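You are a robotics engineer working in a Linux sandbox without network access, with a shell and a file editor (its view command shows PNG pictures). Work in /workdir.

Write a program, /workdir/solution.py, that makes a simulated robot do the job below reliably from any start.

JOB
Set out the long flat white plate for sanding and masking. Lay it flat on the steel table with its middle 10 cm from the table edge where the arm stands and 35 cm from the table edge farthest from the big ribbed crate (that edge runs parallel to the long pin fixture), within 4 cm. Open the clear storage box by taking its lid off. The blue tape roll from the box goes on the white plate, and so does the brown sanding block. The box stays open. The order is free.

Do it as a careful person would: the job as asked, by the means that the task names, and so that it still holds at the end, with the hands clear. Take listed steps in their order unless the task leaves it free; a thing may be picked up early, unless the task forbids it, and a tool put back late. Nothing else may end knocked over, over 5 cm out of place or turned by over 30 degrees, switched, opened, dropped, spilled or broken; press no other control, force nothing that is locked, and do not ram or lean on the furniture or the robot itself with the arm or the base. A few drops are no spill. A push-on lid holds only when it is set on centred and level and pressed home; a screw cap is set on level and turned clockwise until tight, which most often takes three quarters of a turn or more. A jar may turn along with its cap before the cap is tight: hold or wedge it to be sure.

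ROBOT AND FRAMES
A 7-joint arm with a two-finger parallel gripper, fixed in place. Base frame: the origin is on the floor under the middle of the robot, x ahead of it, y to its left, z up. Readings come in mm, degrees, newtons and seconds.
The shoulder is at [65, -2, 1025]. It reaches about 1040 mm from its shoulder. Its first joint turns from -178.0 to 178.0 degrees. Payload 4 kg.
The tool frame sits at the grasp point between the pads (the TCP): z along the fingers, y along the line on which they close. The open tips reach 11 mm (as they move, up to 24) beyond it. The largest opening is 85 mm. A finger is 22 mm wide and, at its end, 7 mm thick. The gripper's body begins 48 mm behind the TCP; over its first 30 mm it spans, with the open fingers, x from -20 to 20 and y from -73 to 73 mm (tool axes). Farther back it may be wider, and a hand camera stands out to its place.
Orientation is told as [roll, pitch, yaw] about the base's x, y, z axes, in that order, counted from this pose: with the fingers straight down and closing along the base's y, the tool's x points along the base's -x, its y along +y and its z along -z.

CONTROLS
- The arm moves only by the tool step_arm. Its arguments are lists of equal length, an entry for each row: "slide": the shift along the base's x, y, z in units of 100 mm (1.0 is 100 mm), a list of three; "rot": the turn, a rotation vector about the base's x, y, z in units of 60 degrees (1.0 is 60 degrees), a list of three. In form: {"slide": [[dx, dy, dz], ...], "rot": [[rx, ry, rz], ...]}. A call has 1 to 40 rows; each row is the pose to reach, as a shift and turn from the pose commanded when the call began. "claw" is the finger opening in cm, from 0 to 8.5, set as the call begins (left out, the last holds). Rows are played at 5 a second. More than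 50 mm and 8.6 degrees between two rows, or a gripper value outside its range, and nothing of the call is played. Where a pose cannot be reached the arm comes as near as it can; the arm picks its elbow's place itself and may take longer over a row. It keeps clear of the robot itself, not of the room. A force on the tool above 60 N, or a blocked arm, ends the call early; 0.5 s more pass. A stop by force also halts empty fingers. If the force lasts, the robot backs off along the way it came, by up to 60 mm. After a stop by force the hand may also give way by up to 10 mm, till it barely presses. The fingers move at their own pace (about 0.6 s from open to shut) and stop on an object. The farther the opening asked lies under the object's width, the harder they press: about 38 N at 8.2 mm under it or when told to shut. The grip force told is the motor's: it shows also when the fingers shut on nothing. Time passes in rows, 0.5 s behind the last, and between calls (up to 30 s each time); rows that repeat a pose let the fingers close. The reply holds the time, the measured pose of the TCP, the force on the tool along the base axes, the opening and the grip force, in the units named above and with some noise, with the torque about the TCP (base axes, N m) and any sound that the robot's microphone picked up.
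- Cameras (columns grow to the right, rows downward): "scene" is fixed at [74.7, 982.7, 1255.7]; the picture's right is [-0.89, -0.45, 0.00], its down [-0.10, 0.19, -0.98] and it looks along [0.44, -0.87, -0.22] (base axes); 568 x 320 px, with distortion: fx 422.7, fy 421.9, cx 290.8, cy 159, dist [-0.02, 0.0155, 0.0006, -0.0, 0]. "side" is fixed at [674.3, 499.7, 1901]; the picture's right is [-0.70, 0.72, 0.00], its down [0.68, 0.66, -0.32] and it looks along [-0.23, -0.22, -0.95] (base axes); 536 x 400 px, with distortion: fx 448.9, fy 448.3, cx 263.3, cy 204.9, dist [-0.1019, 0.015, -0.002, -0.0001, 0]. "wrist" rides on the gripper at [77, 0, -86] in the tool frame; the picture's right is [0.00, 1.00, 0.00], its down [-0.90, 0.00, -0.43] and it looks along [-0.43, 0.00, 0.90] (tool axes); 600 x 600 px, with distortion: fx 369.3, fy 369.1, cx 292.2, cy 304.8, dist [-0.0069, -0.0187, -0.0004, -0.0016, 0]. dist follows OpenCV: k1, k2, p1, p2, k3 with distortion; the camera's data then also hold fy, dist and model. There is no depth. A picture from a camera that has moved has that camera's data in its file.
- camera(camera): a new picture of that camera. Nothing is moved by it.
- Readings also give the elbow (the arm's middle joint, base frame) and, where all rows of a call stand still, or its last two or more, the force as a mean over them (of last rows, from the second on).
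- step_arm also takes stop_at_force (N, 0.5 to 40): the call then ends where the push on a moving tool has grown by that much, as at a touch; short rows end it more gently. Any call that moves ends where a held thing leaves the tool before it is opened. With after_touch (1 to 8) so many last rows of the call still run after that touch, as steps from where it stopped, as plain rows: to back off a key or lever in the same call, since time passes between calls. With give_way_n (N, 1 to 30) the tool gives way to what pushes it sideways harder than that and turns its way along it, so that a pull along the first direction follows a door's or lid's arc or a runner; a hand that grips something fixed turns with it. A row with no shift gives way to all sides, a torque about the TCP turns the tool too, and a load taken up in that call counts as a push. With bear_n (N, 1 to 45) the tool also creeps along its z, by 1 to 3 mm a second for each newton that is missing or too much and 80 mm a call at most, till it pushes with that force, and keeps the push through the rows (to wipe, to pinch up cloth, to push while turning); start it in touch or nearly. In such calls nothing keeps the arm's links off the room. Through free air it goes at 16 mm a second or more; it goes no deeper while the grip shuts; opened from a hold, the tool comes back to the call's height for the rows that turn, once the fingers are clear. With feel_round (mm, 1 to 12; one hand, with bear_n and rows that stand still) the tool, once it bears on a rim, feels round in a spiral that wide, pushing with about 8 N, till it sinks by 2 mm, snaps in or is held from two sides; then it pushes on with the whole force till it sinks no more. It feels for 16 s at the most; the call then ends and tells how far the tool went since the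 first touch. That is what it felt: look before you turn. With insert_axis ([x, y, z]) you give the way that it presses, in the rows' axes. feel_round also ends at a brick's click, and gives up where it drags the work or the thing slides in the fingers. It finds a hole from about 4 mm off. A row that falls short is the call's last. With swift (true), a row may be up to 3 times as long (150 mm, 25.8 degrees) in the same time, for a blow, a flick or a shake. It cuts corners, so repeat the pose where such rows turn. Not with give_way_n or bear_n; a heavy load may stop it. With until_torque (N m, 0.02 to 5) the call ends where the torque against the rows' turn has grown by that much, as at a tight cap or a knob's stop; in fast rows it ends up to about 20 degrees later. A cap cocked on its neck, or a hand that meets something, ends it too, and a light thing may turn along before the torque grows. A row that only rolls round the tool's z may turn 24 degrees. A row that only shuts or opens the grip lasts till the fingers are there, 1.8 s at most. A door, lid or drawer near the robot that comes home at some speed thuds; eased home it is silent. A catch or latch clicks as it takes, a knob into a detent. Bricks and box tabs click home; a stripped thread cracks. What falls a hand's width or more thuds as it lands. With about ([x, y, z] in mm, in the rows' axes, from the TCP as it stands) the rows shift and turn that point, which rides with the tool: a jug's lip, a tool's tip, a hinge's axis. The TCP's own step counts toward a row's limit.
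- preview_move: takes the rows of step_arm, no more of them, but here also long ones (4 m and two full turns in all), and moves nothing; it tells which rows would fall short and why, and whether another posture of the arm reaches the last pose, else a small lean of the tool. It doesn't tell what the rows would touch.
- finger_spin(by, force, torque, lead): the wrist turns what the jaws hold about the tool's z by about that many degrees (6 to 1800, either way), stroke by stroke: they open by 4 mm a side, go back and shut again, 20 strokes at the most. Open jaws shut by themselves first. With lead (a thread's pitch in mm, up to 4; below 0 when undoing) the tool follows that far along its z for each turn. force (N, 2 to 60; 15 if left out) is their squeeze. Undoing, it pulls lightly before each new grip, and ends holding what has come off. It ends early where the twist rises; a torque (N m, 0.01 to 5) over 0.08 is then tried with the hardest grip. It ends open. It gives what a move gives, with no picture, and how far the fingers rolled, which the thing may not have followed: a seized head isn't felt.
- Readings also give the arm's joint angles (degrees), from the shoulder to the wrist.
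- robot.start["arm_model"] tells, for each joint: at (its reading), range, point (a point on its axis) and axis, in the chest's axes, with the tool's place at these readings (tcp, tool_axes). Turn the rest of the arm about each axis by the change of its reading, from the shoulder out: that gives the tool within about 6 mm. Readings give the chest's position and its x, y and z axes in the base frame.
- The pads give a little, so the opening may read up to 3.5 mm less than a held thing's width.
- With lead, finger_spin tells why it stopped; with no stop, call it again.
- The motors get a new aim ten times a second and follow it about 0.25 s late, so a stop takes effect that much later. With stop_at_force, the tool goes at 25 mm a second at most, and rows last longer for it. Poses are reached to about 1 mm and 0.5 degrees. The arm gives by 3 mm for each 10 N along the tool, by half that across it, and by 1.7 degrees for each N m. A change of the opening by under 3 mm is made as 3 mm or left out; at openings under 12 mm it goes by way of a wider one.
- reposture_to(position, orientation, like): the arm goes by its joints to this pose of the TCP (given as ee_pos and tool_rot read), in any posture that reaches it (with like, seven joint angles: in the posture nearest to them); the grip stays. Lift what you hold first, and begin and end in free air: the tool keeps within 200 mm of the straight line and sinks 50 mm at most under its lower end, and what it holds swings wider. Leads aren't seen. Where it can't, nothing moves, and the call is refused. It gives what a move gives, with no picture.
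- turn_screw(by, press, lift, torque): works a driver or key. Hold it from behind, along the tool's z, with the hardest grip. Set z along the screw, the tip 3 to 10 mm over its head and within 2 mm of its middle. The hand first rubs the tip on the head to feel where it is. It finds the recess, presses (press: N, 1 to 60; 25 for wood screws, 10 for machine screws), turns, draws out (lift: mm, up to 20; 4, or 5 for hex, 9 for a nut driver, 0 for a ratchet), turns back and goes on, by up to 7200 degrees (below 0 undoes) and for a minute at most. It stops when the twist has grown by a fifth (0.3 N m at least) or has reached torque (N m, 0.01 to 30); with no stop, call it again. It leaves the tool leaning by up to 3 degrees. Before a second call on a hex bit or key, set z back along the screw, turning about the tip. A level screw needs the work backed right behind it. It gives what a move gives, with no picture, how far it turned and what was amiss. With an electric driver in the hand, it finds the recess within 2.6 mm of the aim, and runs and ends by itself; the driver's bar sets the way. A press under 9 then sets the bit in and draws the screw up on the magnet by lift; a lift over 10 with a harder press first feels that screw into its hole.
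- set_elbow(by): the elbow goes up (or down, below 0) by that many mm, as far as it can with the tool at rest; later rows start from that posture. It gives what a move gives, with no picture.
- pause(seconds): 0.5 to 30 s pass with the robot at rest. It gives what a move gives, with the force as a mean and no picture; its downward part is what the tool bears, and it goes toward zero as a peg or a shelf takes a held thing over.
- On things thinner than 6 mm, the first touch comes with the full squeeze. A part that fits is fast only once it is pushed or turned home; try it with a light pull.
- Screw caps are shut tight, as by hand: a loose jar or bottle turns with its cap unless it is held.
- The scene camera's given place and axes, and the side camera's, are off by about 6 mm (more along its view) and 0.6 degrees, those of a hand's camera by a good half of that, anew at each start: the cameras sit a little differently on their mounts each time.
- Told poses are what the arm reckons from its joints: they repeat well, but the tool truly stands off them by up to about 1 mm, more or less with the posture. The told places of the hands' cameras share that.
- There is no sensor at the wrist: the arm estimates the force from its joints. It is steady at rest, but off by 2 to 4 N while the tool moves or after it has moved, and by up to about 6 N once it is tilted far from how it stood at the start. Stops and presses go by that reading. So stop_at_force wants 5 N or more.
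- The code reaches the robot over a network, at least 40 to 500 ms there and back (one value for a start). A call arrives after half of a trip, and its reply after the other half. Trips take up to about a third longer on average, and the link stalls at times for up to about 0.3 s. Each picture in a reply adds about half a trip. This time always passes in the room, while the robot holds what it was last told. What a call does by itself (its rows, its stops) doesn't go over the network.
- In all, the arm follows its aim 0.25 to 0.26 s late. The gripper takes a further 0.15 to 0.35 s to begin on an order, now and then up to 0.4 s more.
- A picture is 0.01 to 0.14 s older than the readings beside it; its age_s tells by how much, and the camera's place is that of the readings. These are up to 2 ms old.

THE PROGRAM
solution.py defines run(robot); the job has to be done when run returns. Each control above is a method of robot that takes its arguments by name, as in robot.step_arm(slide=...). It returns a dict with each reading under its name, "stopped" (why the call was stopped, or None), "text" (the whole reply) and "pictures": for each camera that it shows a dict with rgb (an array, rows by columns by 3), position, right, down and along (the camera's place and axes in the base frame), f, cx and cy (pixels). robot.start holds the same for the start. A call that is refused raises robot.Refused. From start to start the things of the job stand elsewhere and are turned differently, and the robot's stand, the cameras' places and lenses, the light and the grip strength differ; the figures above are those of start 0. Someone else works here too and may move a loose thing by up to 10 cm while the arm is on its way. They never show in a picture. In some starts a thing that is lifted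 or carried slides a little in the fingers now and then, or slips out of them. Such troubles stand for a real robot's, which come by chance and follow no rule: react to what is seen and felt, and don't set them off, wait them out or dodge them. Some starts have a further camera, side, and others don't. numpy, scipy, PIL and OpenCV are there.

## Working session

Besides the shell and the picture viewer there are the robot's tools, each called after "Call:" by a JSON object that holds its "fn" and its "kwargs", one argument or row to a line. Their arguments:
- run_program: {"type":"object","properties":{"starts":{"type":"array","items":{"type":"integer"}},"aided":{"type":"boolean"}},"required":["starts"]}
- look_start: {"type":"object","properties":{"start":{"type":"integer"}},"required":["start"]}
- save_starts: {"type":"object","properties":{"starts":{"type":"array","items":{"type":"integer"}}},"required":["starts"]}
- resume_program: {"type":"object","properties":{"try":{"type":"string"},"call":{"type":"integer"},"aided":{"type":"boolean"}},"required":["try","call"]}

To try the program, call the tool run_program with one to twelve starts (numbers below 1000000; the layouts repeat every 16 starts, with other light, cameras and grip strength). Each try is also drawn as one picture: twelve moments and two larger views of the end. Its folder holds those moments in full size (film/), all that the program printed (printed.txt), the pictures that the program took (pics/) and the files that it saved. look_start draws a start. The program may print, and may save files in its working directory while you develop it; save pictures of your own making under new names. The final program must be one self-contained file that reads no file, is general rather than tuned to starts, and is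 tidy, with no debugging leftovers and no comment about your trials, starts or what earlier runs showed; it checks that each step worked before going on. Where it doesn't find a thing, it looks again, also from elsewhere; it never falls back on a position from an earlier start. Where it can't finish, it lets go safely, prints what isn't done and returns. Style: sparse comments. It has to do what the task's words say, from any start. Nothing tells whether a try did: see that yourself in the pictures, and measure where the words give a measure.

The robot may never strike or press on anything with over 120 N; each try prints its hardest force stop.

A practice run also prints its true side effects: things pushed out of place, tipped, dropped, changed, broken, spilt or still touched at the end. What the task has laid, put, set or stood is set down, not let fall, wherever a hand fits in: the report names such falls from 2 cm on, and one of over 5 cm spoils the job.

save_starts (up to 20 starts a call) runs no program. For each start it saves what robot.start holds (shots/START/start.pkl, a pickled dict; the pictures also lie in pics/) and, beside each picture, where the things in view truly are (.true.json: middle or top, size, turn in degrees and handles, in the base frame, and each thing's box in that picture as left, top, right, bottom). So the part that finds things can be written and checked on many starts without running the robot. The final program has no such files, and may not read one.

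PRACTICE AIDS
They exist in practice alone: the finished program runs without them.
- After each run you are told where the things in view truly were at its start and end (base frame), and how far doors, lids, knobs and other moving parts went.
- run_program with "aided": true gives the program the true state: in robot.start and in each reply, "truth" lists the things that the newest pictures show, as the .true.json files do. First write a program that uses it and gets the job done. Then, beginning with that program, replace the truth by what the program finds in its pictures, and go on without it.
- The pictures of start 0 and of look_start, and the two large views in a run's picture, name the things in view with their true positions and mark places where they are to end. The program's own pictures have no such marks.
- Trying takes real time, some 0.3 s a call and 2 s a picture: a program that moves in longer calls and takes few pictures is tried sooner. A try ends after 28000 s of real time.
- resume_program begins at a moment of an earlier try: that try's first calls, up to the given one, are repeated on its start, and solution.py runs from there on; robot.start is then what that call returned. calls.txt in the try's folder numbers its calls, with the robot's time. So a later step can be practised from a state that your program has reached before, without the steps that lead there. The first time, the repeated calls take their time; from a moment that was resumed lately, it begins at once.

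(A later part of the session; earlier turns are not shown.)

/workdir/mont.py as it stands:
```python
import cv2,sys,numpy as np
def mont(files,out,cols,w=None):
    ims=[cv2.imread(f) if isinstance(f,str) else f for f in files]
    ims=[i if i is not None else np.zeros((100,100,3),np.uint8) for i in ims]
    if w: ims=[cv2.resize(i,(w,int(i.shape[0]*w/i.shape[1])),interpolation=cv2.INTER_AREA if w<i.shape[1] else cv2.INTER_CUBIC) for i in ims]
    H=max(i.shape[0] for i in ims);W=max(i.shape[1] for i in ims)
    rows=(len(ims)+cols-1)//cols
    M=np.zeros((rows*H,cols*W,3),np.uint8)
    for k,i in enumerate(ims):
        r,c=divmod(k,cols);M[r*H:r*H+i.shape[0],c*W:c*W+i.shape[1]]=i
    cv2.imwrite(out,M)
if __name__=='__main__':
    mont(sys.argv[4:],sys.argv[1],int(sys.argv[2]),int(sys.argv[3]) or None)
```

View /workdir/v/side.png

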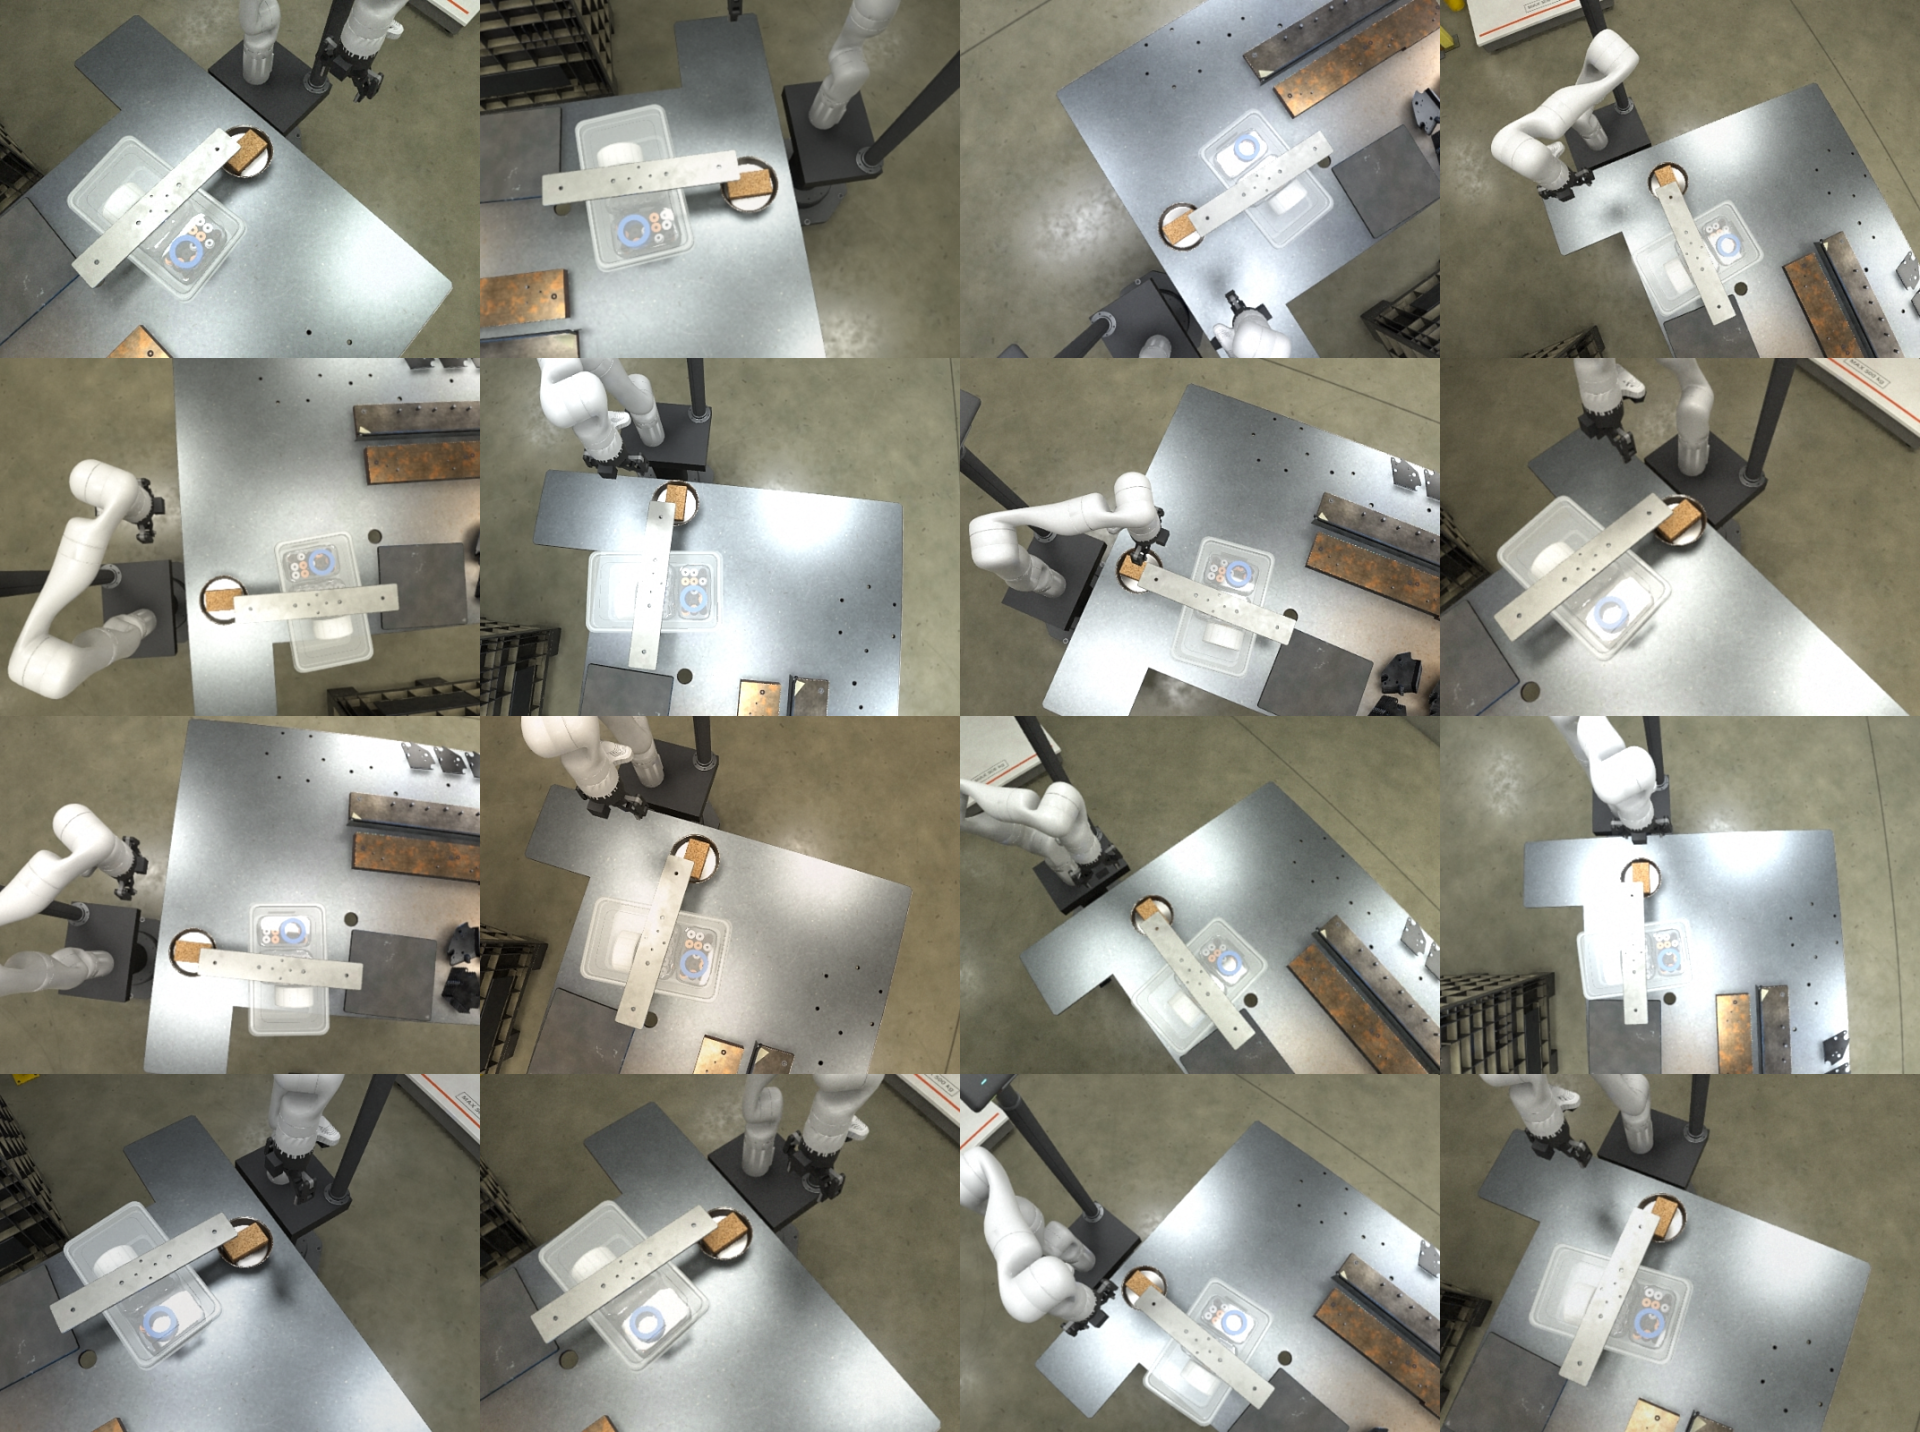

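View /workdir/v/scene.png

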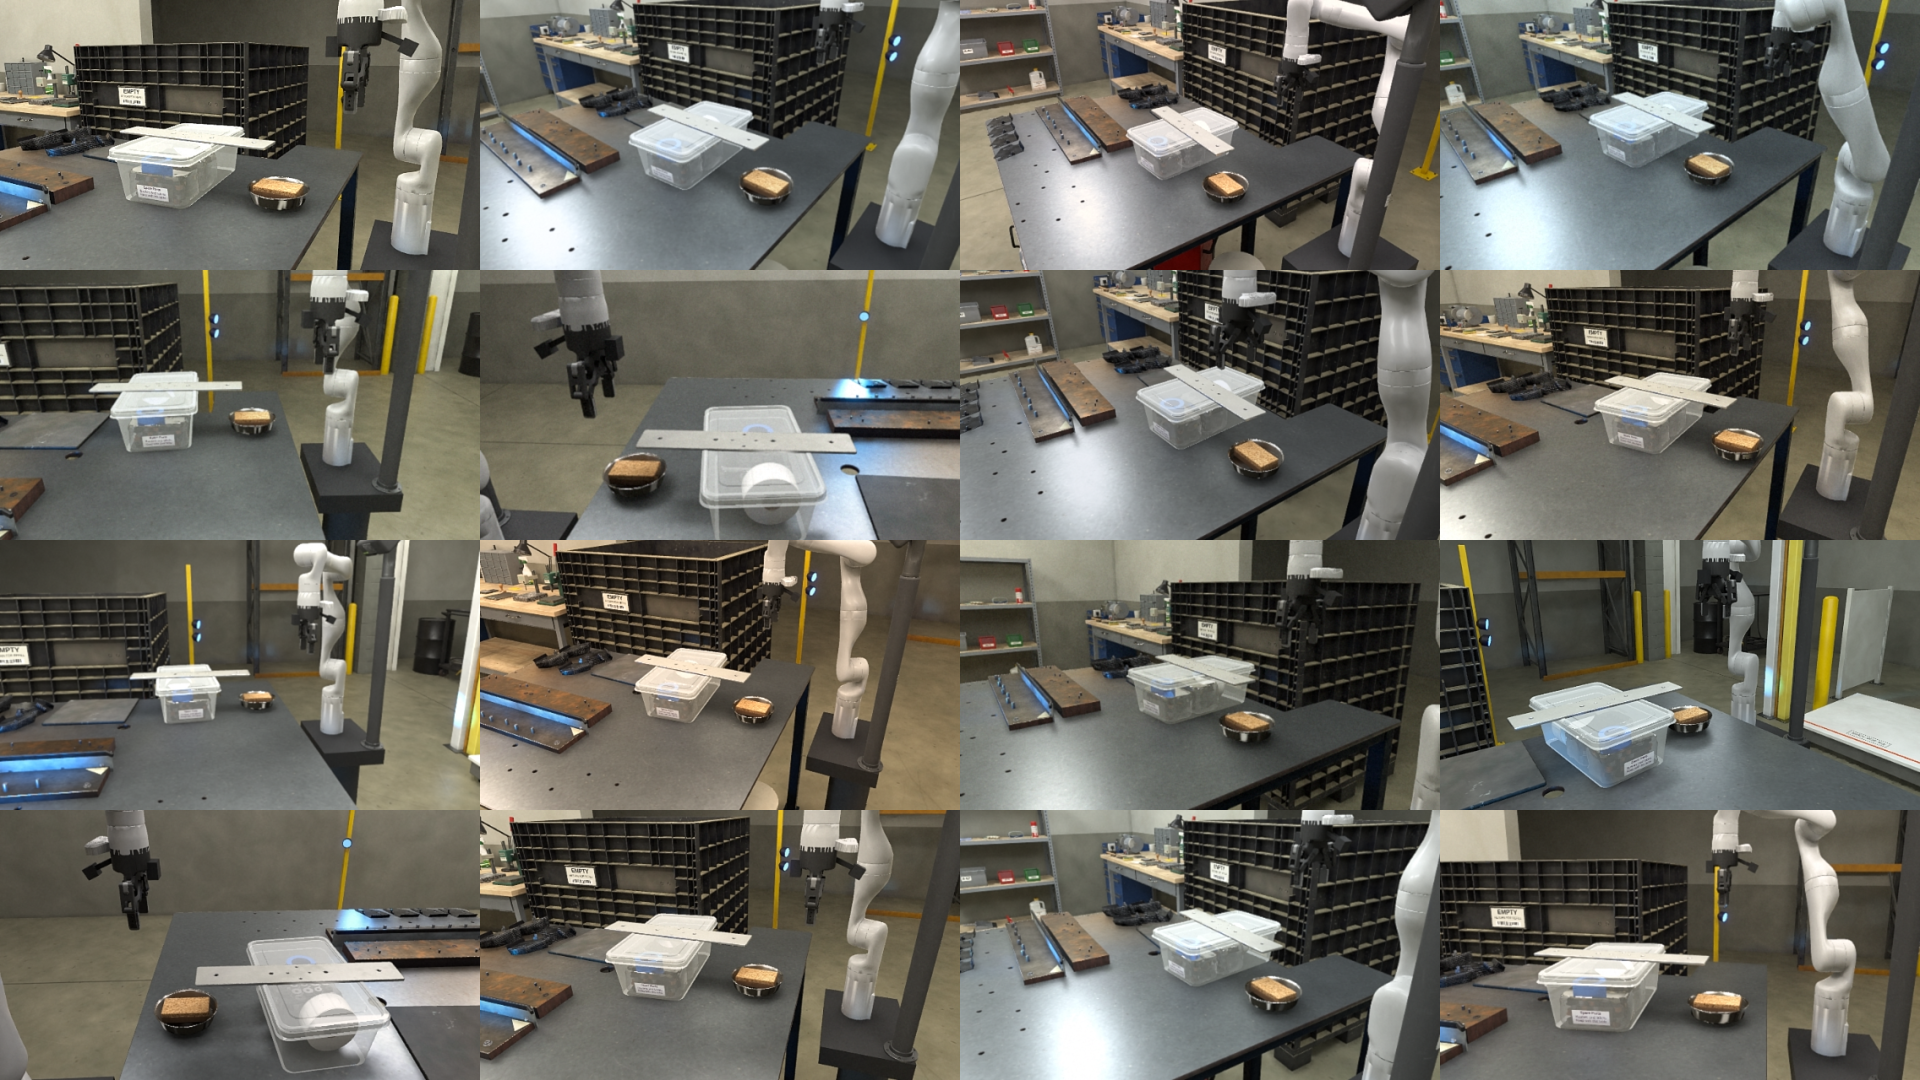

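View /workdir/v/wrist.png

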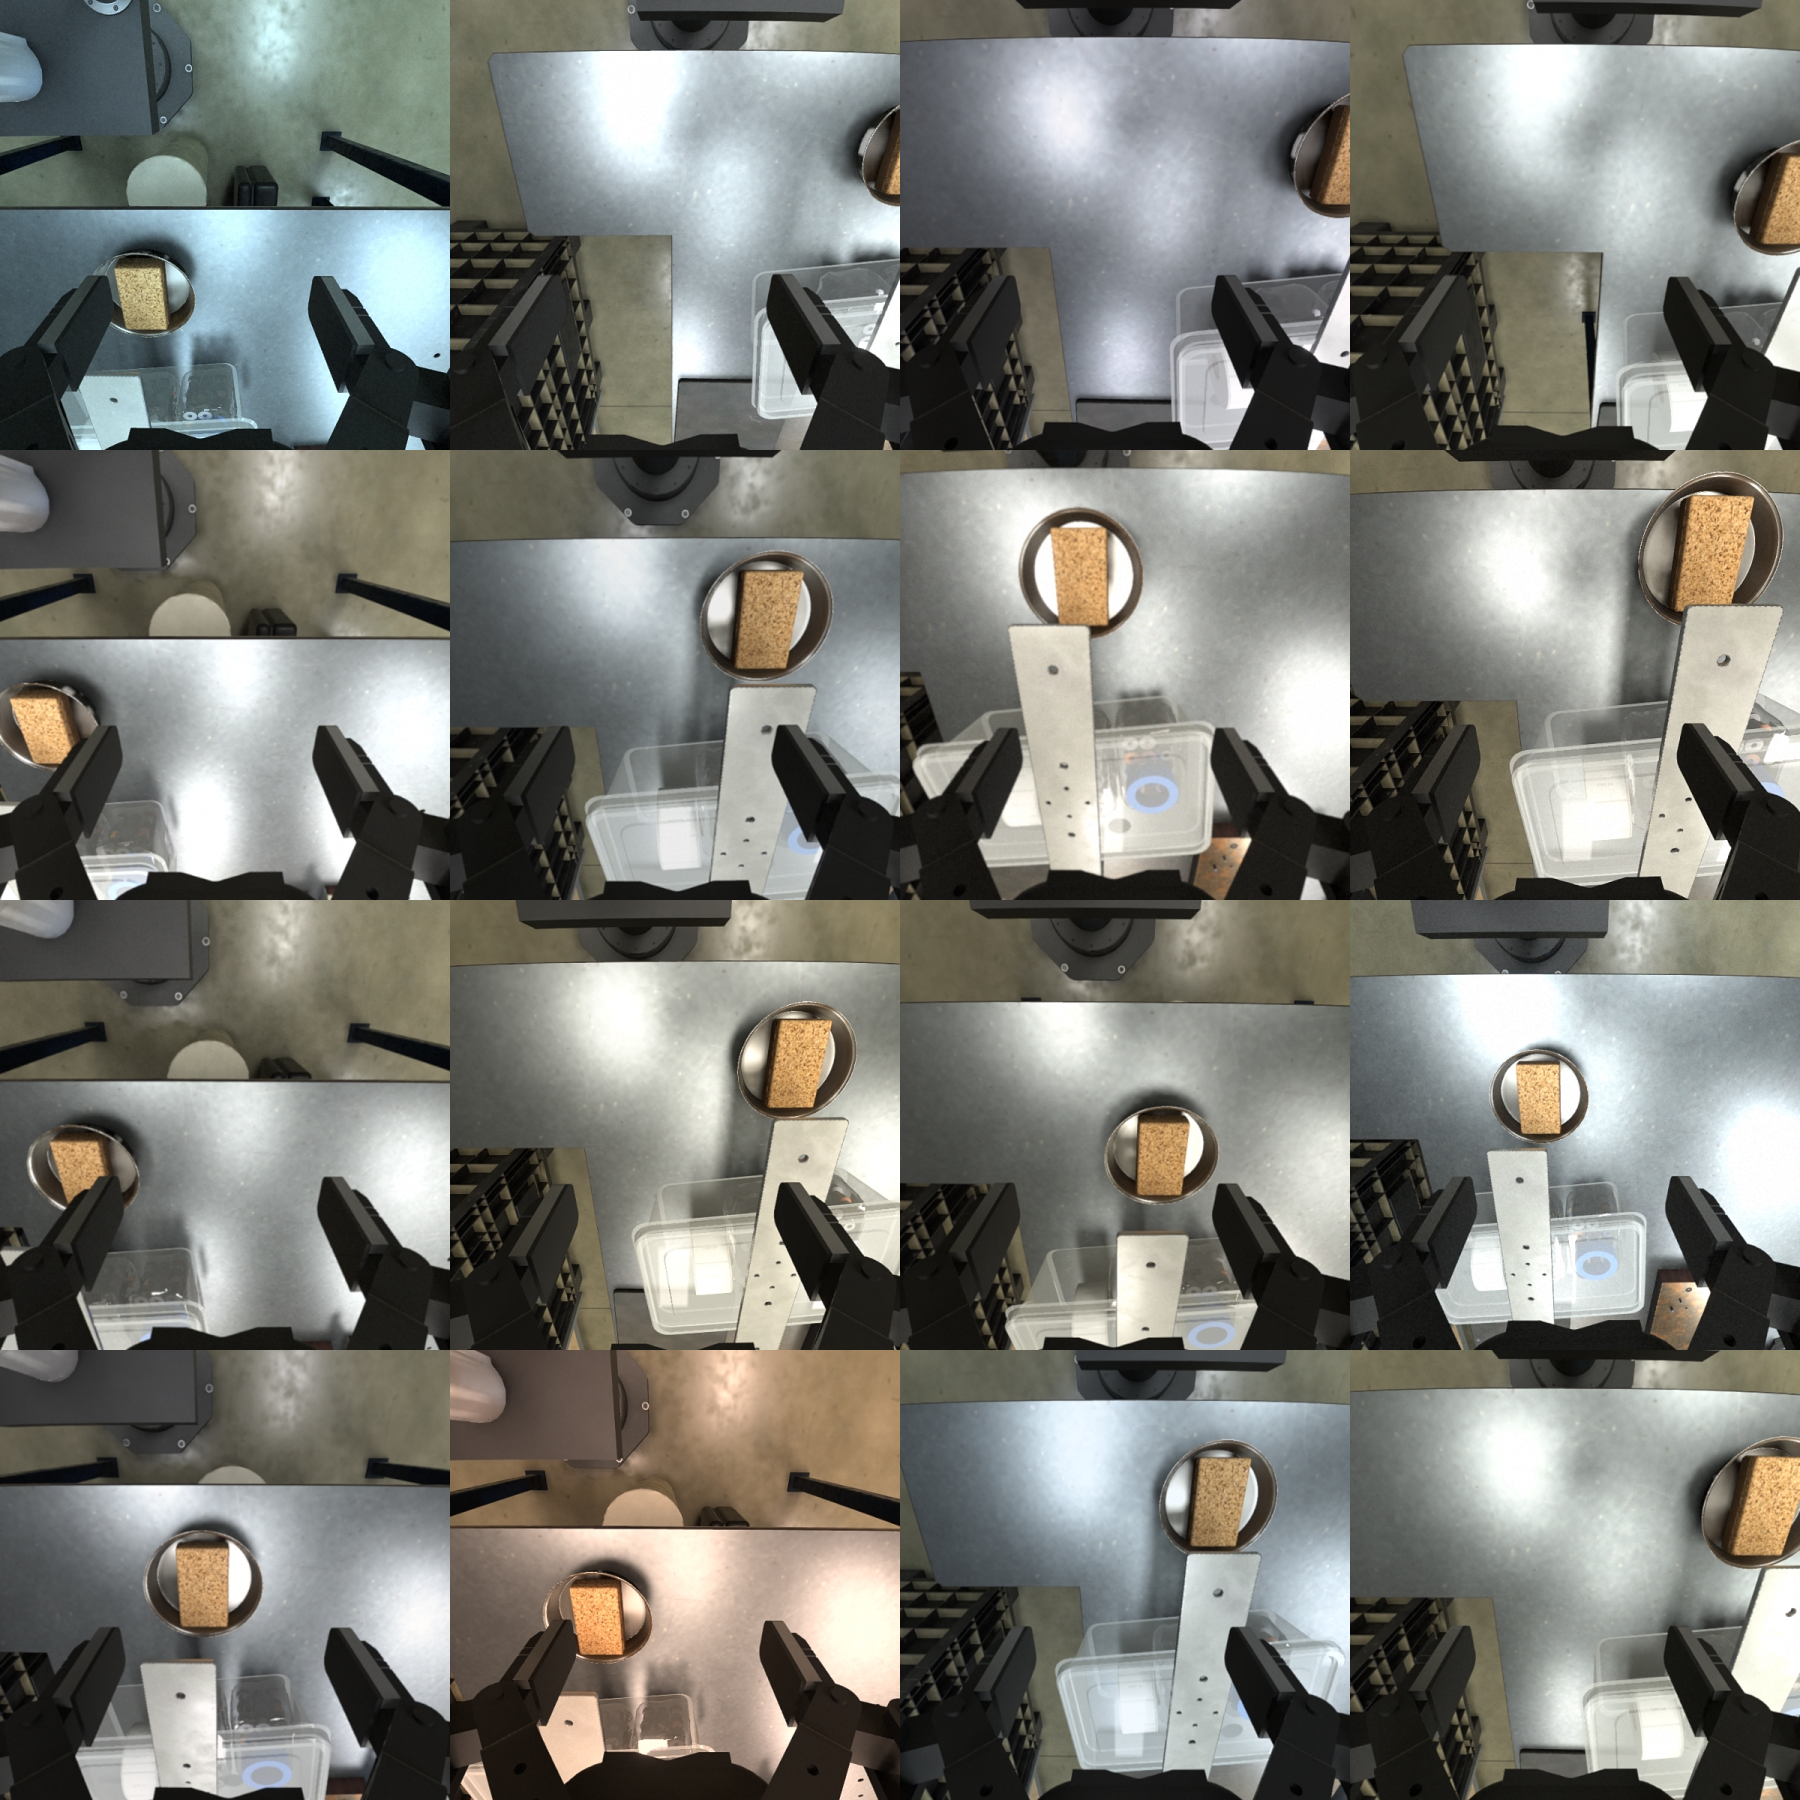

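Call:
{"fn": "save_starts", "kwargs": {
  "starts": [16,17,18,19,20,21,37,100,101,102,103,1004,1005,20006,20007,500008,500009,777777,999999,123456]
}}

```text
shots/16: start.pkl, pics/000_scene.true.json, pics/000_wrist.true.json, pics/000_side.true.json
shots/17: start.pkl, pics/000_scene.true.json, pics/000_wrist.true.json, pics/000_side.true.json
shots/18: start.pkl, pics/000_scene.true.json, pics/000_wrist.true.json, pics/000_side.true.json
shots/19: start.pkl, pics/000_scene.true.json, pics/000_wrist.true.json, pics/000_side.true.json
shots/20: start.pkl, pics/000_scene.true.json, pics/000_wrist.true.json, pics/000_side.true.json
shots/21: start.pkl, pics/000_scene.true.json, pics/000_wrist.true.json, pics/000_side.true.json
shots/37: start.pkl, pics/000_scene.true.json, pics/000_wrist.true.json, pics/000_side.true.json
shots/100: start.pkl, pics/000_scene.true.json, pics/000_wrist.true.json, pics/000_side.true.json
shots/101: start.pkl, pics/000_scene.true.json, pics/000_wrist.true.json, pics/000_side.true.json
shots/102: start.pkl, pics/000_scene.true.json, pics/000_wrist.true.json, pics/000_side.true.json
shots/103: start.pkl, pics/000_scene.true.json, pics/000_wrist.true.json, pics/000_side.true.json
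shots/1004: start.pkl, pics/000_scene.true.json, pics/000_wrist.true.json, pics/000_side.true.json
shots/1005: start.pkl, pics/000_scene.true.json, pics/000_wrist.true.json, pics/000_side.true.json
shots/20006: start.pkl, pics/000_scene.true.json, pics/000_wrist.true.json, pics/000_side.true.json
shots/20007: start.pkl, pics/000_scene.true.json, pics/000_wrist.true.json, pics/000_side.true.json
shots/500008: start.pkl, pics/000_scene.true.json, pics/000_wrist.true.json, pics/000_side.true.json
shots/500009: start.pkl, pics/000_scene.true.json, pics/000_wrist.true.json, pics/000_side.true.json
shots/777777: start.pkl, pics/000_scene.true.json, pics/000_wrist.true.json, pics/000_side.true.json
shots/999999: start.pkl, pics/000_scene.true.json, pics/000_wrist.true.json, pics/000_side.true.json
shots/123456: start.pkl, pics/000_scene.true.json, pics/000_wrist.true.json, pics/000_side.true.json
```

```bash
cd /workdir; cat > summ2.py <<'E'
import pickle,json,glob,numpy as np,os
for s in sorted(map(int,os.listdir('shots')),key=lambda s:(s%16,s)):
    d=pickle.load(open(f'shots/{s}/start.pkl','rb'))
    th={}
    for f in glob.glob(f'shots/{s}/pics/*.true.json'):
        for t in json.load(open(f))['things']: th[t['name']]=t
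    w=d['pictures']['wrist']
    print(s%16,s,d['ee_pos'],th['bare table strip']['top'],th['flat white plate']['centre'],th['flat white plate']['yaw'],w['rgb'].shape,w['f'],w['cx'],w['cy'],w['dist'],w['model'],np.round(w['position']-d['ee_pos'],1),w['along'],d['pictures']['scene']['position'])
E
python3 summ2.py
python3 - <<'E'
import cv2
from mont import mont
ims=[]
for s,(x0,y0,x1,y1) in [(5,(220,130,440,320)),(12,(280,130,500,320)),(11,(60,140,280,320)),(0,(110,130,330,300))]:
    i=cv2.imread(f'shots/{s}/pics/000_scene.png')[y0:y1,x0:x1]
    ims.append(cv2.resize(i,None,fx=4,fy=4,interpolation=cv2.INTER_CUBIC))
mont(ims,'v/a.png',2)
E
```

```text
0 0 [176.3, 332.6, 1168.4] [370.0, 245.0, 900.0] [620.0, 206.0, 1038.0] 180.0 (600, 600, 3) 369.3 292.2 304.8 [-0.0069 -0.0187 -0.0004 -0.0016  0.    ] radial [-76.4  -0.5  85.5] [ 0.4304  0.0017 -0.9026] [  74.7  982.7 1255.7]
0 16 [146.8, 345.8, 1208.4] [370.0, 245.0, 900.0] [620.0, 206.0, 1038.0] 180.0 (600, 600, 3) 369.3 292.2 304.8 [-0.0069 -0.0187 -0.0004 -0.0016  0.    ] radial [-76.2  -0.5  85.4] [ 0.4311  0.0037 -0.9023] [ 645.5 1051.7 1348.7]
0 123456 [430.2, 161.9, 1197.3] [370.0, 245.0, 900.0] [620.0, 206.0, 1038.0] 180.0 (600, 600, 3) 369.3 292.2 304.8 [-0.0069 -0.0187 -0.0004 -0.0016  0.    ] radial [-76.5   0.4  85.5] [ 0.4334  0.0011 -0.9012] [ 291.9 1024.4 1413.3]
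1 1 [367.8, -78.8, 1224.9] [370.0, 295.0, 900.0] [620.0, 232.0, 1038.0] 180.0 (600, 600, 3) 369.3 292.2 304.8 [-0.0069 -0.0187 -0.0004 -0.0016  0.    ] radial [-76.4  -0.5  85.6] [ 4.303e-01 -5.000e-04 -9.027e-01] [ -22.1  865.2 1428.8]
1 17 [373.1, -51.9, 1168.4] [370.0, 295.0, 900.0] [620.0, 232.0, 1038.0] 180.0 (600, 600, 3) 369.3 292.2 304.8 [-0.0069 -0.0187 -0.0004 -0.0016  0.    ] radial [-76.6  -0.3  85.5] [ 4.316e-01  4.000e-04 -9.020e-01] [ 170.5  994.9 1406.6]
1 777777 [243.6, 286.8, 1196.2] [370.0, 295.0, 900.0] [620.0, 232.0, 1038.0] -180.0 (600, 600, 3) 369.3 292.2 304.8 [-0.0069 -0.0187 -0.0004 -0.0016  0.    ] radial [-76.8   0.1  85.5] [ 4.314e-01  1.000e-04 -9.022e-01] [ 480.7 1120.3 1289.3]
2 2 [375.5, 26.6, 1168.4] [370.0, 295.0, 900.0] [620.0, 282.0, 1038.0] 180.0 (600, 600, 3) 369.3 292.2 304.8 [-0.0069 -0.0187 -0.0004 -0.0016  0.    ] radial [-77.1   0.3  85.5] [ 0.4326  0.0014 -0.9015] [-411.1  899.6 1588.5]Traceback (most recent call last):
  File "/workdir/summ2.py", line 8, in <module>
    print(s%16,s,d['ee_pos'],th['bare table strip']['top'],th['flat white plate']['centre'],th['flat white plate']['yaw'],w['rgb'].shape,w['f'],w['cx'],w['cy'],w['dist'],w['model'],np.round(w['position']-d['ee_pos'],1),w['along'],d['pictures']['scene']['position'])
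                             ~~^^^^^^^^^^^^^^^^^^^^
KeyError: 'bare table strip'
```

View /workdir/v/a.png

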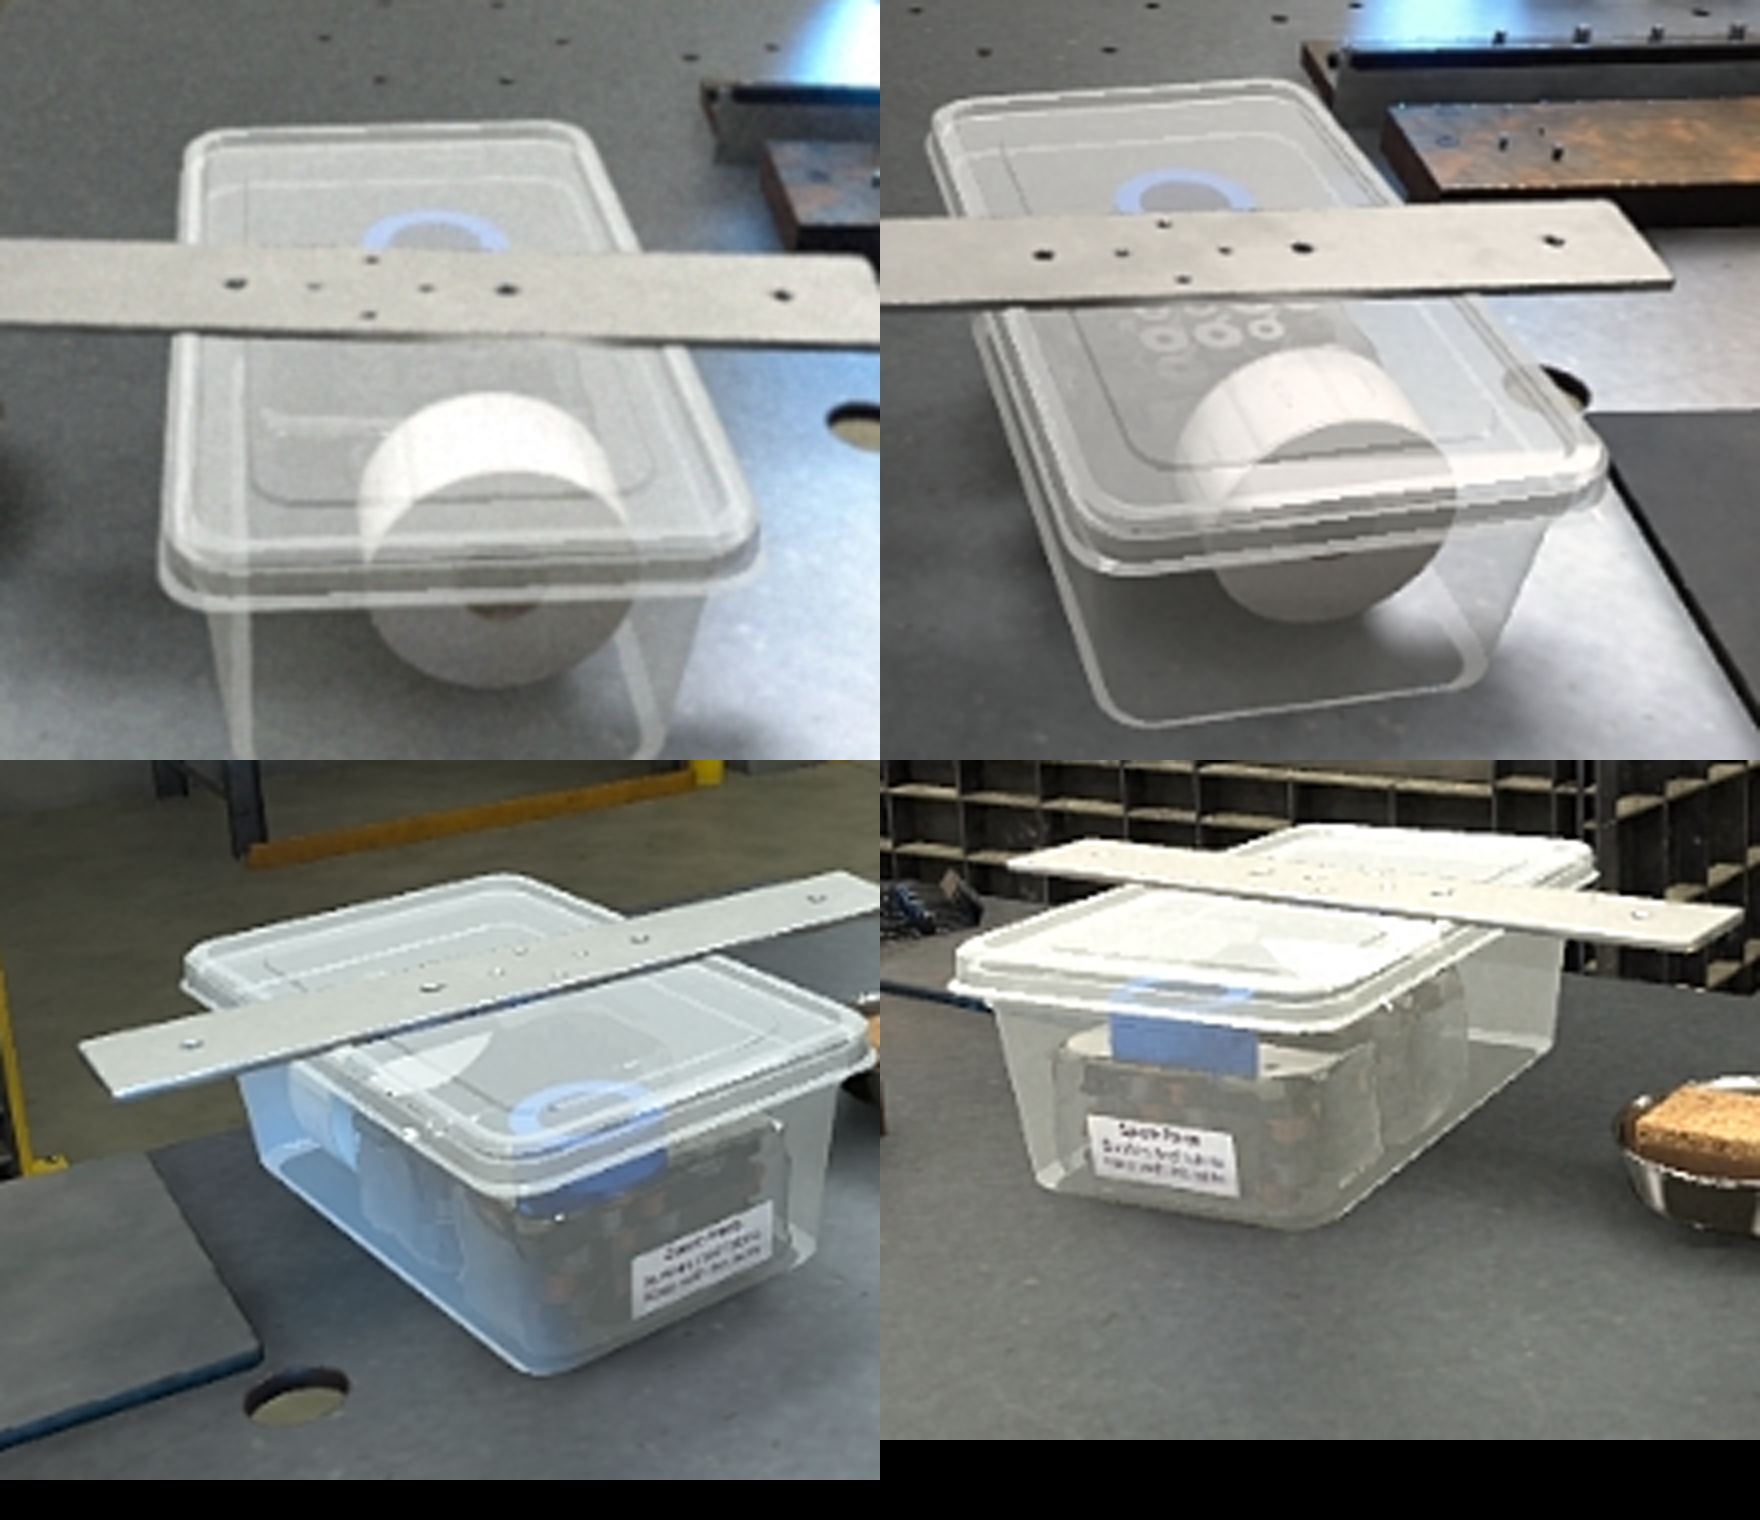

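```bash
cd /workdir; sed -i "s/th\['bare table strip'\]\['top'\]/th.get('bare table strip',{}).get('top')/; s/,w\['rgb'\].shape,w\['f'\],w\['cx'\],w\['cy'\],w\['dist'\],w\['model'\]/,w['f'],d['joint angles']/" summ2.py; python3 summ2.py
cat > solution.py <<'E'
import numpy as np, time, pickle
from scipy.spatial.transform import Rotation as Rot
R0=np.diag([-1.,1,-1])
def rpy2R(r): return Rot.from_euler('xyz',r,degrees=True).as_matrix()@R0
def R2rpy(R): return Rot.from_matrix(R@R0.T).as_euler('xyz',degrees=True)
def run(robot):
    print([a for a in dir(robot) if not a.startswith('_')])
    s=robot.start
    print(s['truth'])
    def show(r,tag):
        print('--',tag,list(r.keys()),list(r.get('pictures',{}).keys())); print(r['text'])
    t=time.time()
    r=robot.step_arm(slide=[[0,0,.4],[0,0,.8]],rot=[[0,0,0]]*2); show(r,'up'); print(time.time()-t)
    r=robot.preview_move(slide=[[5,0,0]],rot=[[0,0,0]]); show(r,'prev')
    r=robot.pause(seconds=0.5); show(r,'pause')
    for p,o in [((330,300,1400),(0,0,0)),((380,600,1350),(0,0,30)),((450,250,1350),(0,-15,0)),((400,100,1400),(0,0,90)),((400,100,1400),(0,0,180)),((400,400,1400),(0,0,180)),
                ((480,330,1070),(0,0,0)),((440,330,1050),(0,-45,0)),((450,470,1040),(0,-55,-10))]:
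        try:
            r=robot.reposture_to(position=list(p),orientation=list(o)); show(r,'rep')
            r=robot.camera(camera='wrist'); show(r,'cam')
        except robot.Refused as e: print('refused',p,o,e)
E
```

```text
0 0 [176.3, 332.6, 1168.4] [370.0, 245.0, 900.0] [620.0, 206.0, 1038.0] 180.0 369.3 [70.7, 5.4, 0.2, 78.4, -0.1, 96.2, 109.5] [-76.4  -0.5  85.5] [ 0.4304  0.0017 -0.9026] [  74.7  982.7 1255.7]
0 16 [146.8, 345.8, 1208.4] [370.0, 245.0, 900.0] [620.0, 206.0, 1038.0] 180.0 369.3 [91.5, 6.7, 19.0, 69.7, -2.2, 103.8, 106.9] [-76.2  -0.5  85.4] [ 0.4311  0.0037 -0.9023] [ 645.5 1051.7 1348.7]
0 123456 [430.2, 161.9, 1197.3] [370.0, 245.0, 900.0] [620.0, 206.0, 1038.0] 180.0 369.3 [4.6, 15.4, -28.1, 62.5, 7.3, 103.6, 149.9] [-76.5   0.4  85.5] [ 0.4334  0.0011 -0.9012] [ 291.9 1024.4 1413.3]
1 1 [367.8, -78.8, 1224.9] [370.0, 295.0, 900.0] [620.0, 232.0, 1038.0] 180.0 369.3 [1.8, 1.8, 17.4, 71.8, -0.6, 106.5, -164.6] [-76.4  -0.5  85.6] [ 4.303e-01 -5.000e-04 -9.027e-01] [ -22.1  865.2 1428.8]
1 17 [373.1, -51.9, 1168.4] [370.0, 295.0, 900.0] [620.0, 232.0, 1038.0] 180.0 369.3 [-127.3, -31.5, -67.0, 82.1, -30.5, 108.5, -126.8] [-76.6  -0.3  85.5] [ 4.316e-01  4.000e-04 -9.020e-01] [ 170.5  994.9 1406.6]
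1 777777 [243.6, 286.8, 1196.2] [370.0, 295.0, 900.0] [620.0, 232.0, 1038.0] -180.0 369.3 [62.1, 4.1, 5.6, 74.7, -0.4, 101.1, 123.4] [-76.8   0.1  85.5] [ 4.314e-01  1.000e-04 -9.022e-01] [ 480.7 1120.3 1289.3]
2 2 [375.5, 26.6, 1168.4] [370.0, 295.0, 900.0] [620.0, 282.0, 1038.0] 180.0 369.3 [-61.6, 25.1, -102.1, 82.1, 25.1, 102.2, 144.0] [-77.1   0.3  85.5] [ 0.4326  0.0014 -0.9015] [-411.1  899.6 1588.5]
2 18 [252.2, 279.0, 1207.7] None [620.0, 282.0, 1038.0] 180.0 369.3 [59.8, 4.3, 5.1, 72.4, -0.4, 103.2, 125.3] [-77.5  -0.1  85.6] [ 0.4308  0.0039 -0.9025] [ 327.7 1122.6 1238. ]
3 3 [369.0, -74.7, 1169.1] [370.0, 345.0, 900.0] [664.0, 180.0, 1038.0] 180.0 369.3 [-129.1, -27.8, -70.6, 82.0, -27.4, 106.0, -127.5] [-76.9   0.8  85.5] [ 0.4315 -0.0012 -0.9021] [-145.4  824.7 1424.1]
3 19 [376.0, 18.9, 1189.4] [370.0, 345.0, 900.0] [664.0, 180.0, 1038.0] 180.0 369.3 [114.4, -28.5, 68.3, 80.8, 27.9, 108.2, 140.6] [-77.3  -0.5  85.4] [ 0.4315  0.0012 -0.9022] [ 959.7 1038.6 1309. ]
4 4 [205.1, 315.4, 1168.5] [370.0, 295.0, 900.0] [620.0, 55.0, 1038.0] 180.0 369.3 [66.3, 4.7, 1.4, 79.1, -0.1, 96.2, 115.0] [-77.2  -0.2  85.9] [ 0.4301  0.0011 -0.9028] [ 391.2 1094.1 1363. ]
4 20 [340.4, 161.2, 1260.6] [370.0, 295.0, 900.0] [620.0, 55.0, 1038.0] 180.0 369.3 [25.0, 4.9, -5.5, 61.5, 0.6, 113.5, 149.6] [-76.6  -0.1  85.6] [ 4.332e-01 -8.000e-04 -9.013e-01] [ 345.6 1089.8 1358.9]
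4 100 [334.9, -172.3, 1192.8] [370.0, 295.0, 900.0] [620.0, 55.0, 1038.0] 180.0 369.3 [-0.9, 1.4, 32.9, 78.3, -0.8, 100.5, -146.4] [-76.8  -0.3  85.7] [ 4.300e-01  6.000e-04 -9.029e-01] [ 591.  1089.2 1333.8]
5 5 [373.9, 41.9, 1168.2] [420.0, 295.0, 900.0] [638.0, 130.0, 1038.0] 180.0 369.3 [109.2, -19.9, 74.7, 85.1, 19.5, 99.8, 148.1] [-76.8   0.6  85.8] [ 4.307e-01  6.000e-04 -9.025e-01] [ 650.8 -548.3 1431.8]
5 21 [390.7, 242.2, 1168.3] [420.0, 295.0, 900.0] [638.0, 130.0, 1038.0] 180.0 369.3 [31.5, 13.8, -6.5, 68.3, 1.5, 98.0, 142.4] [-77.2   0.2  85.7] [ 4.303e-01  8.000e-04 -9.026e-01] [ 165.2 -492.8 1409. ]
5 37 [243.3, 286.8, 1168.6] [420.0, 295.0, 900.0] [638.0, 130.0, 1038.0] 180.0 369.3 [60.0, 3.7, 3.0, 80.2, -0.2, 96.1, 123.0] [-77.3   0.   85.5] [ 4.278e-01  6.000e-04 -9.038e-01] [ 850.8  976.8 1447.7]
5 101 [300.3, 227.4, 1240.7] [420.0, 295.0, 900.0] [638.0, 130.0, 1038.0] 180.0 369.3 [43.4, 4.7, 0.2, 65.5, 0.0, 109.7, 136.6] [-76.8  -0.5  85.6] [ 4.307e-01 -4.000e-04 -9.024e-01] [ 455.8 1073.7 1384.6]
6 6 [404.7, 184.2, 1204.7] [370.0, 245.0, 900.0] [620.0, 120.0, 1038.0] 180.0 369.3 [13.6, 12.8, -20.3, 63.5, 4.6, 104.3, 147.7] [-77.5   0.1  85.7] [ 0.4317  0.0015 -0.902 ] [-182.7  672.4 1470.9]
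6 102 [166.0, 337.3, 1168.3] [370.0, 245.0, 900.0] [620.0, 120.0, 1038.0] 180.0 369.3 [74.9, 5.6, 3.0, 78.2, -0.3, 96.3, 108.0] [-76.5  -0.1  85.5] [ 4.291e-01 -1.000e-04 -9.032e-01] [ 824.7 1305.1 1561.1]
6 20006 [245.2, 285.1, 1168.2] [370.0, 245.0, 900.0] [620.0, 120.0, 1038.0] 180.0 369.3 [57.0, 3.7, 0.2, 80.2, 0.0, 96.1, 123.3] [-76.9  -0.6  86. ] [ 4.298e-01 -5.000e-04 -9.030e-01] [ 485.  1060.8 1351.1]
7 7 [371.9, 56.5, 1168.2] [370.0, 345.0, 900.0] [567.0, 180.0, 1038.0] 180.0 369.3 [-56.8, 23.6, -100.3, 82.0, 23.7, 101.5, 140.6] [-76.8   0.6  85.6] [ 4.300e-01 -5.000e-04 -9.028e-01] [   1.5  965.1 1355.1]
7 103 [134.3, 351.7, 1168.3] [370.0, 345.0, 900.0] [567.0, 180.0, 1038.0] 180.0 369.3 [78.2, 6.4, 0.3, 77.2, 0.0, 96.4, 102.1] [-76.8  -0.4  85.7] [ 0.4299 -0.0013 -0.9029] [-266.9 1129.5 1571.6]
7 20007 [214.6, 308.8, 1193.3] [370.0, 345.0, 900.0] [567.0, 180.0, 1038.0] 180.0 369.3 [63.7, 5.0, 0.6, 74.2, -0.1, 100.8, 116.8] [-76.8  -0.2  85.8] [ 4.288e-01 -4.000e-04 -9.034e-01] [ 680.2 1060.1 1394.1]
8 8 [266.1, 264.8, 1169.1] [420.0, 295.0, 900.0] [670.0, 61.0, 1038.0] 180.0 369.3 [51.4, 3.2, -0.6, 80.7, 0.1, 96.2, 128.1] [-77.1  -0.1  85.5] [ 4.297e-01  3.000e-04 -9.029e-01] [ 627.5 1449.2 1390.8]
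8 500008 [364.6, 279.2, 1168.0] [420.0, 295.0, 900.0] [670.0, 61.0, 1038.0] 180.0 369.3 [41.3, 14.1, -1.4, 67.7, 0.3, 98.3, 137.3] [-76.4  -0.4  86.1] [ 4.286e-01 -3.000e-04 -9.035e-01] [ 531.6 1458.3 1368.2]
9 9 [357.7, 116.6, 1208.3] [370.0, 345.0, 900.0] [620.0, 255.0, 1038.0] 180.0 369.3 [122.1, -12.1, 83.9, 76.4, 12.4, 104.6, 144.8] [-77.4   0.   85.7] [ 4.295e-01  1.000e-04 -9.031e-01] [   9.3 1316.8 1592.2]
9 500009 [385.8, 250.5, 1197.8] [370.0, 345.0, 900.0] [620.0, 255.0, 1038.0] 180.0 369.3 [35.0, 14.6, -3.4, 61.6, 0.9, 103.8, 141.9] [-76.3  -0.2  85.3] [ 4.288e-01 -4.000e-04 -9.034e-01] [ 429.5 -430.1 1452.4]
10 10 [364.6, 92.5, 1168.4] [420.0, 295.0, 900.0] [738.0, 130.0, 1038.0] 180.0 369.3 [-52.6, 17.6, -93.2, 81.8, 17.8, 98.8, 141.9] [-76.4  -0.2  85.8] [ 0.43   -0.0013 -0.9028] [-184.4  758.9 1287.2]
11 11 [347.3, 145.4, 1251.1] [370.0, 245.0, 900.0] [671.0, 80.0, 1038.0] 180.0 369.3 [15.3, 4.5, -13.0, 63.9, 1.1, 111.7, 152.1] [-76.5  -0.1  85.7] [ 0.4285 -0.0013 -0.9035] [1036.   902.1 1359.1]
12 12 [273.5, 259.2, 1168.7] [370.0, 345.0, 900.0] [620.0, 215.0, 1038.0] -180.0 369.3 [50.0, 3.1, -0.3, 80.8, 0.1, 96.0, 129.7] [-76.6   0.3  85.7] [ 4.314e-01 -7.000e-04 -9.022e-01] [ 462.4 -463.4 1463.5]
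12 1004 [260.1, 271.4, 1168.2] [370.0, 345.0, 900.0] [620.0, 215.0, 1038.0] 180.0 369.3 [52.9, 3.4, -0.5, 80.6, 0.0, 96.0, 126.6] [-77.   -0.3  85.5] [ 0.4295 -0.0024 -0.903 ] [ 293.6 -506.1 1239.7]
13 13 [219.3, 305.7, 1168.3] [370.0, 295.0, 900.0] [620.0, 189.0, 1038.0] 180.0 369.3 [62.3, 4.4, 0.1, 79.5, -0.1, 96.1, 117.8] [-76.7   0.3  85.6] [ 4.290e-01 -1.000e-04 -9.032e-01] [ 181.7 1030.6 1391.7]
13 1005 [363.7, -97.6, 1188.8] [370.0, 295.0, 900.0] [620.0, 189.0, 1038.0] 180.0 369.3 [-0.1, 0.7, 18.4, 79.7, -0.3, 99.6, -161.4] [-77.1   0.2  85.3] [ 4.316e-01  9.000e-04 -9.021e-01] [ 362.9 1075.5 1308.7]
14 14 [371.8, -52.5, 1214.6] [370.0, 245.0, 900.0] [620.0, 47.0, 1038.0] 180.0 369.3 [4.6, 1.3, 15.0, 74.2, -0.4, 104.6, -169.7] [-76.9   0.1  86. ] [ 4.294e-01 -4.000e-04 -9.031e-01] [-254.8  657.1 1391.6]
15 15 [376.2, -11.4, 1168.5] [370.0, 245.0, 900.0] [620.0, 194.0, 1038.0] 180.0 369.3 [105.6, -26.9, 69.9, 85.1, 26.0, 103.4, 148.5] [-77.   -0.4  85.6] [ 0.4308 -0.0015 -0.9024] [ 255.9 1050.6 1248.7]
15 999999 [281.3, 249.2, 1167.9] [370.0, 245.0, 900.0] [620.0, 194.0, 1038.0] 180.0 369.3 [48.2, 2.9, 0.0, 81.2, 0.1, 96.0, 131.9] [-76.6   0.5  85.4] [ 0.4312 -0.0021 -0.9022] [ 949.2  935.6 1288.1]
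```

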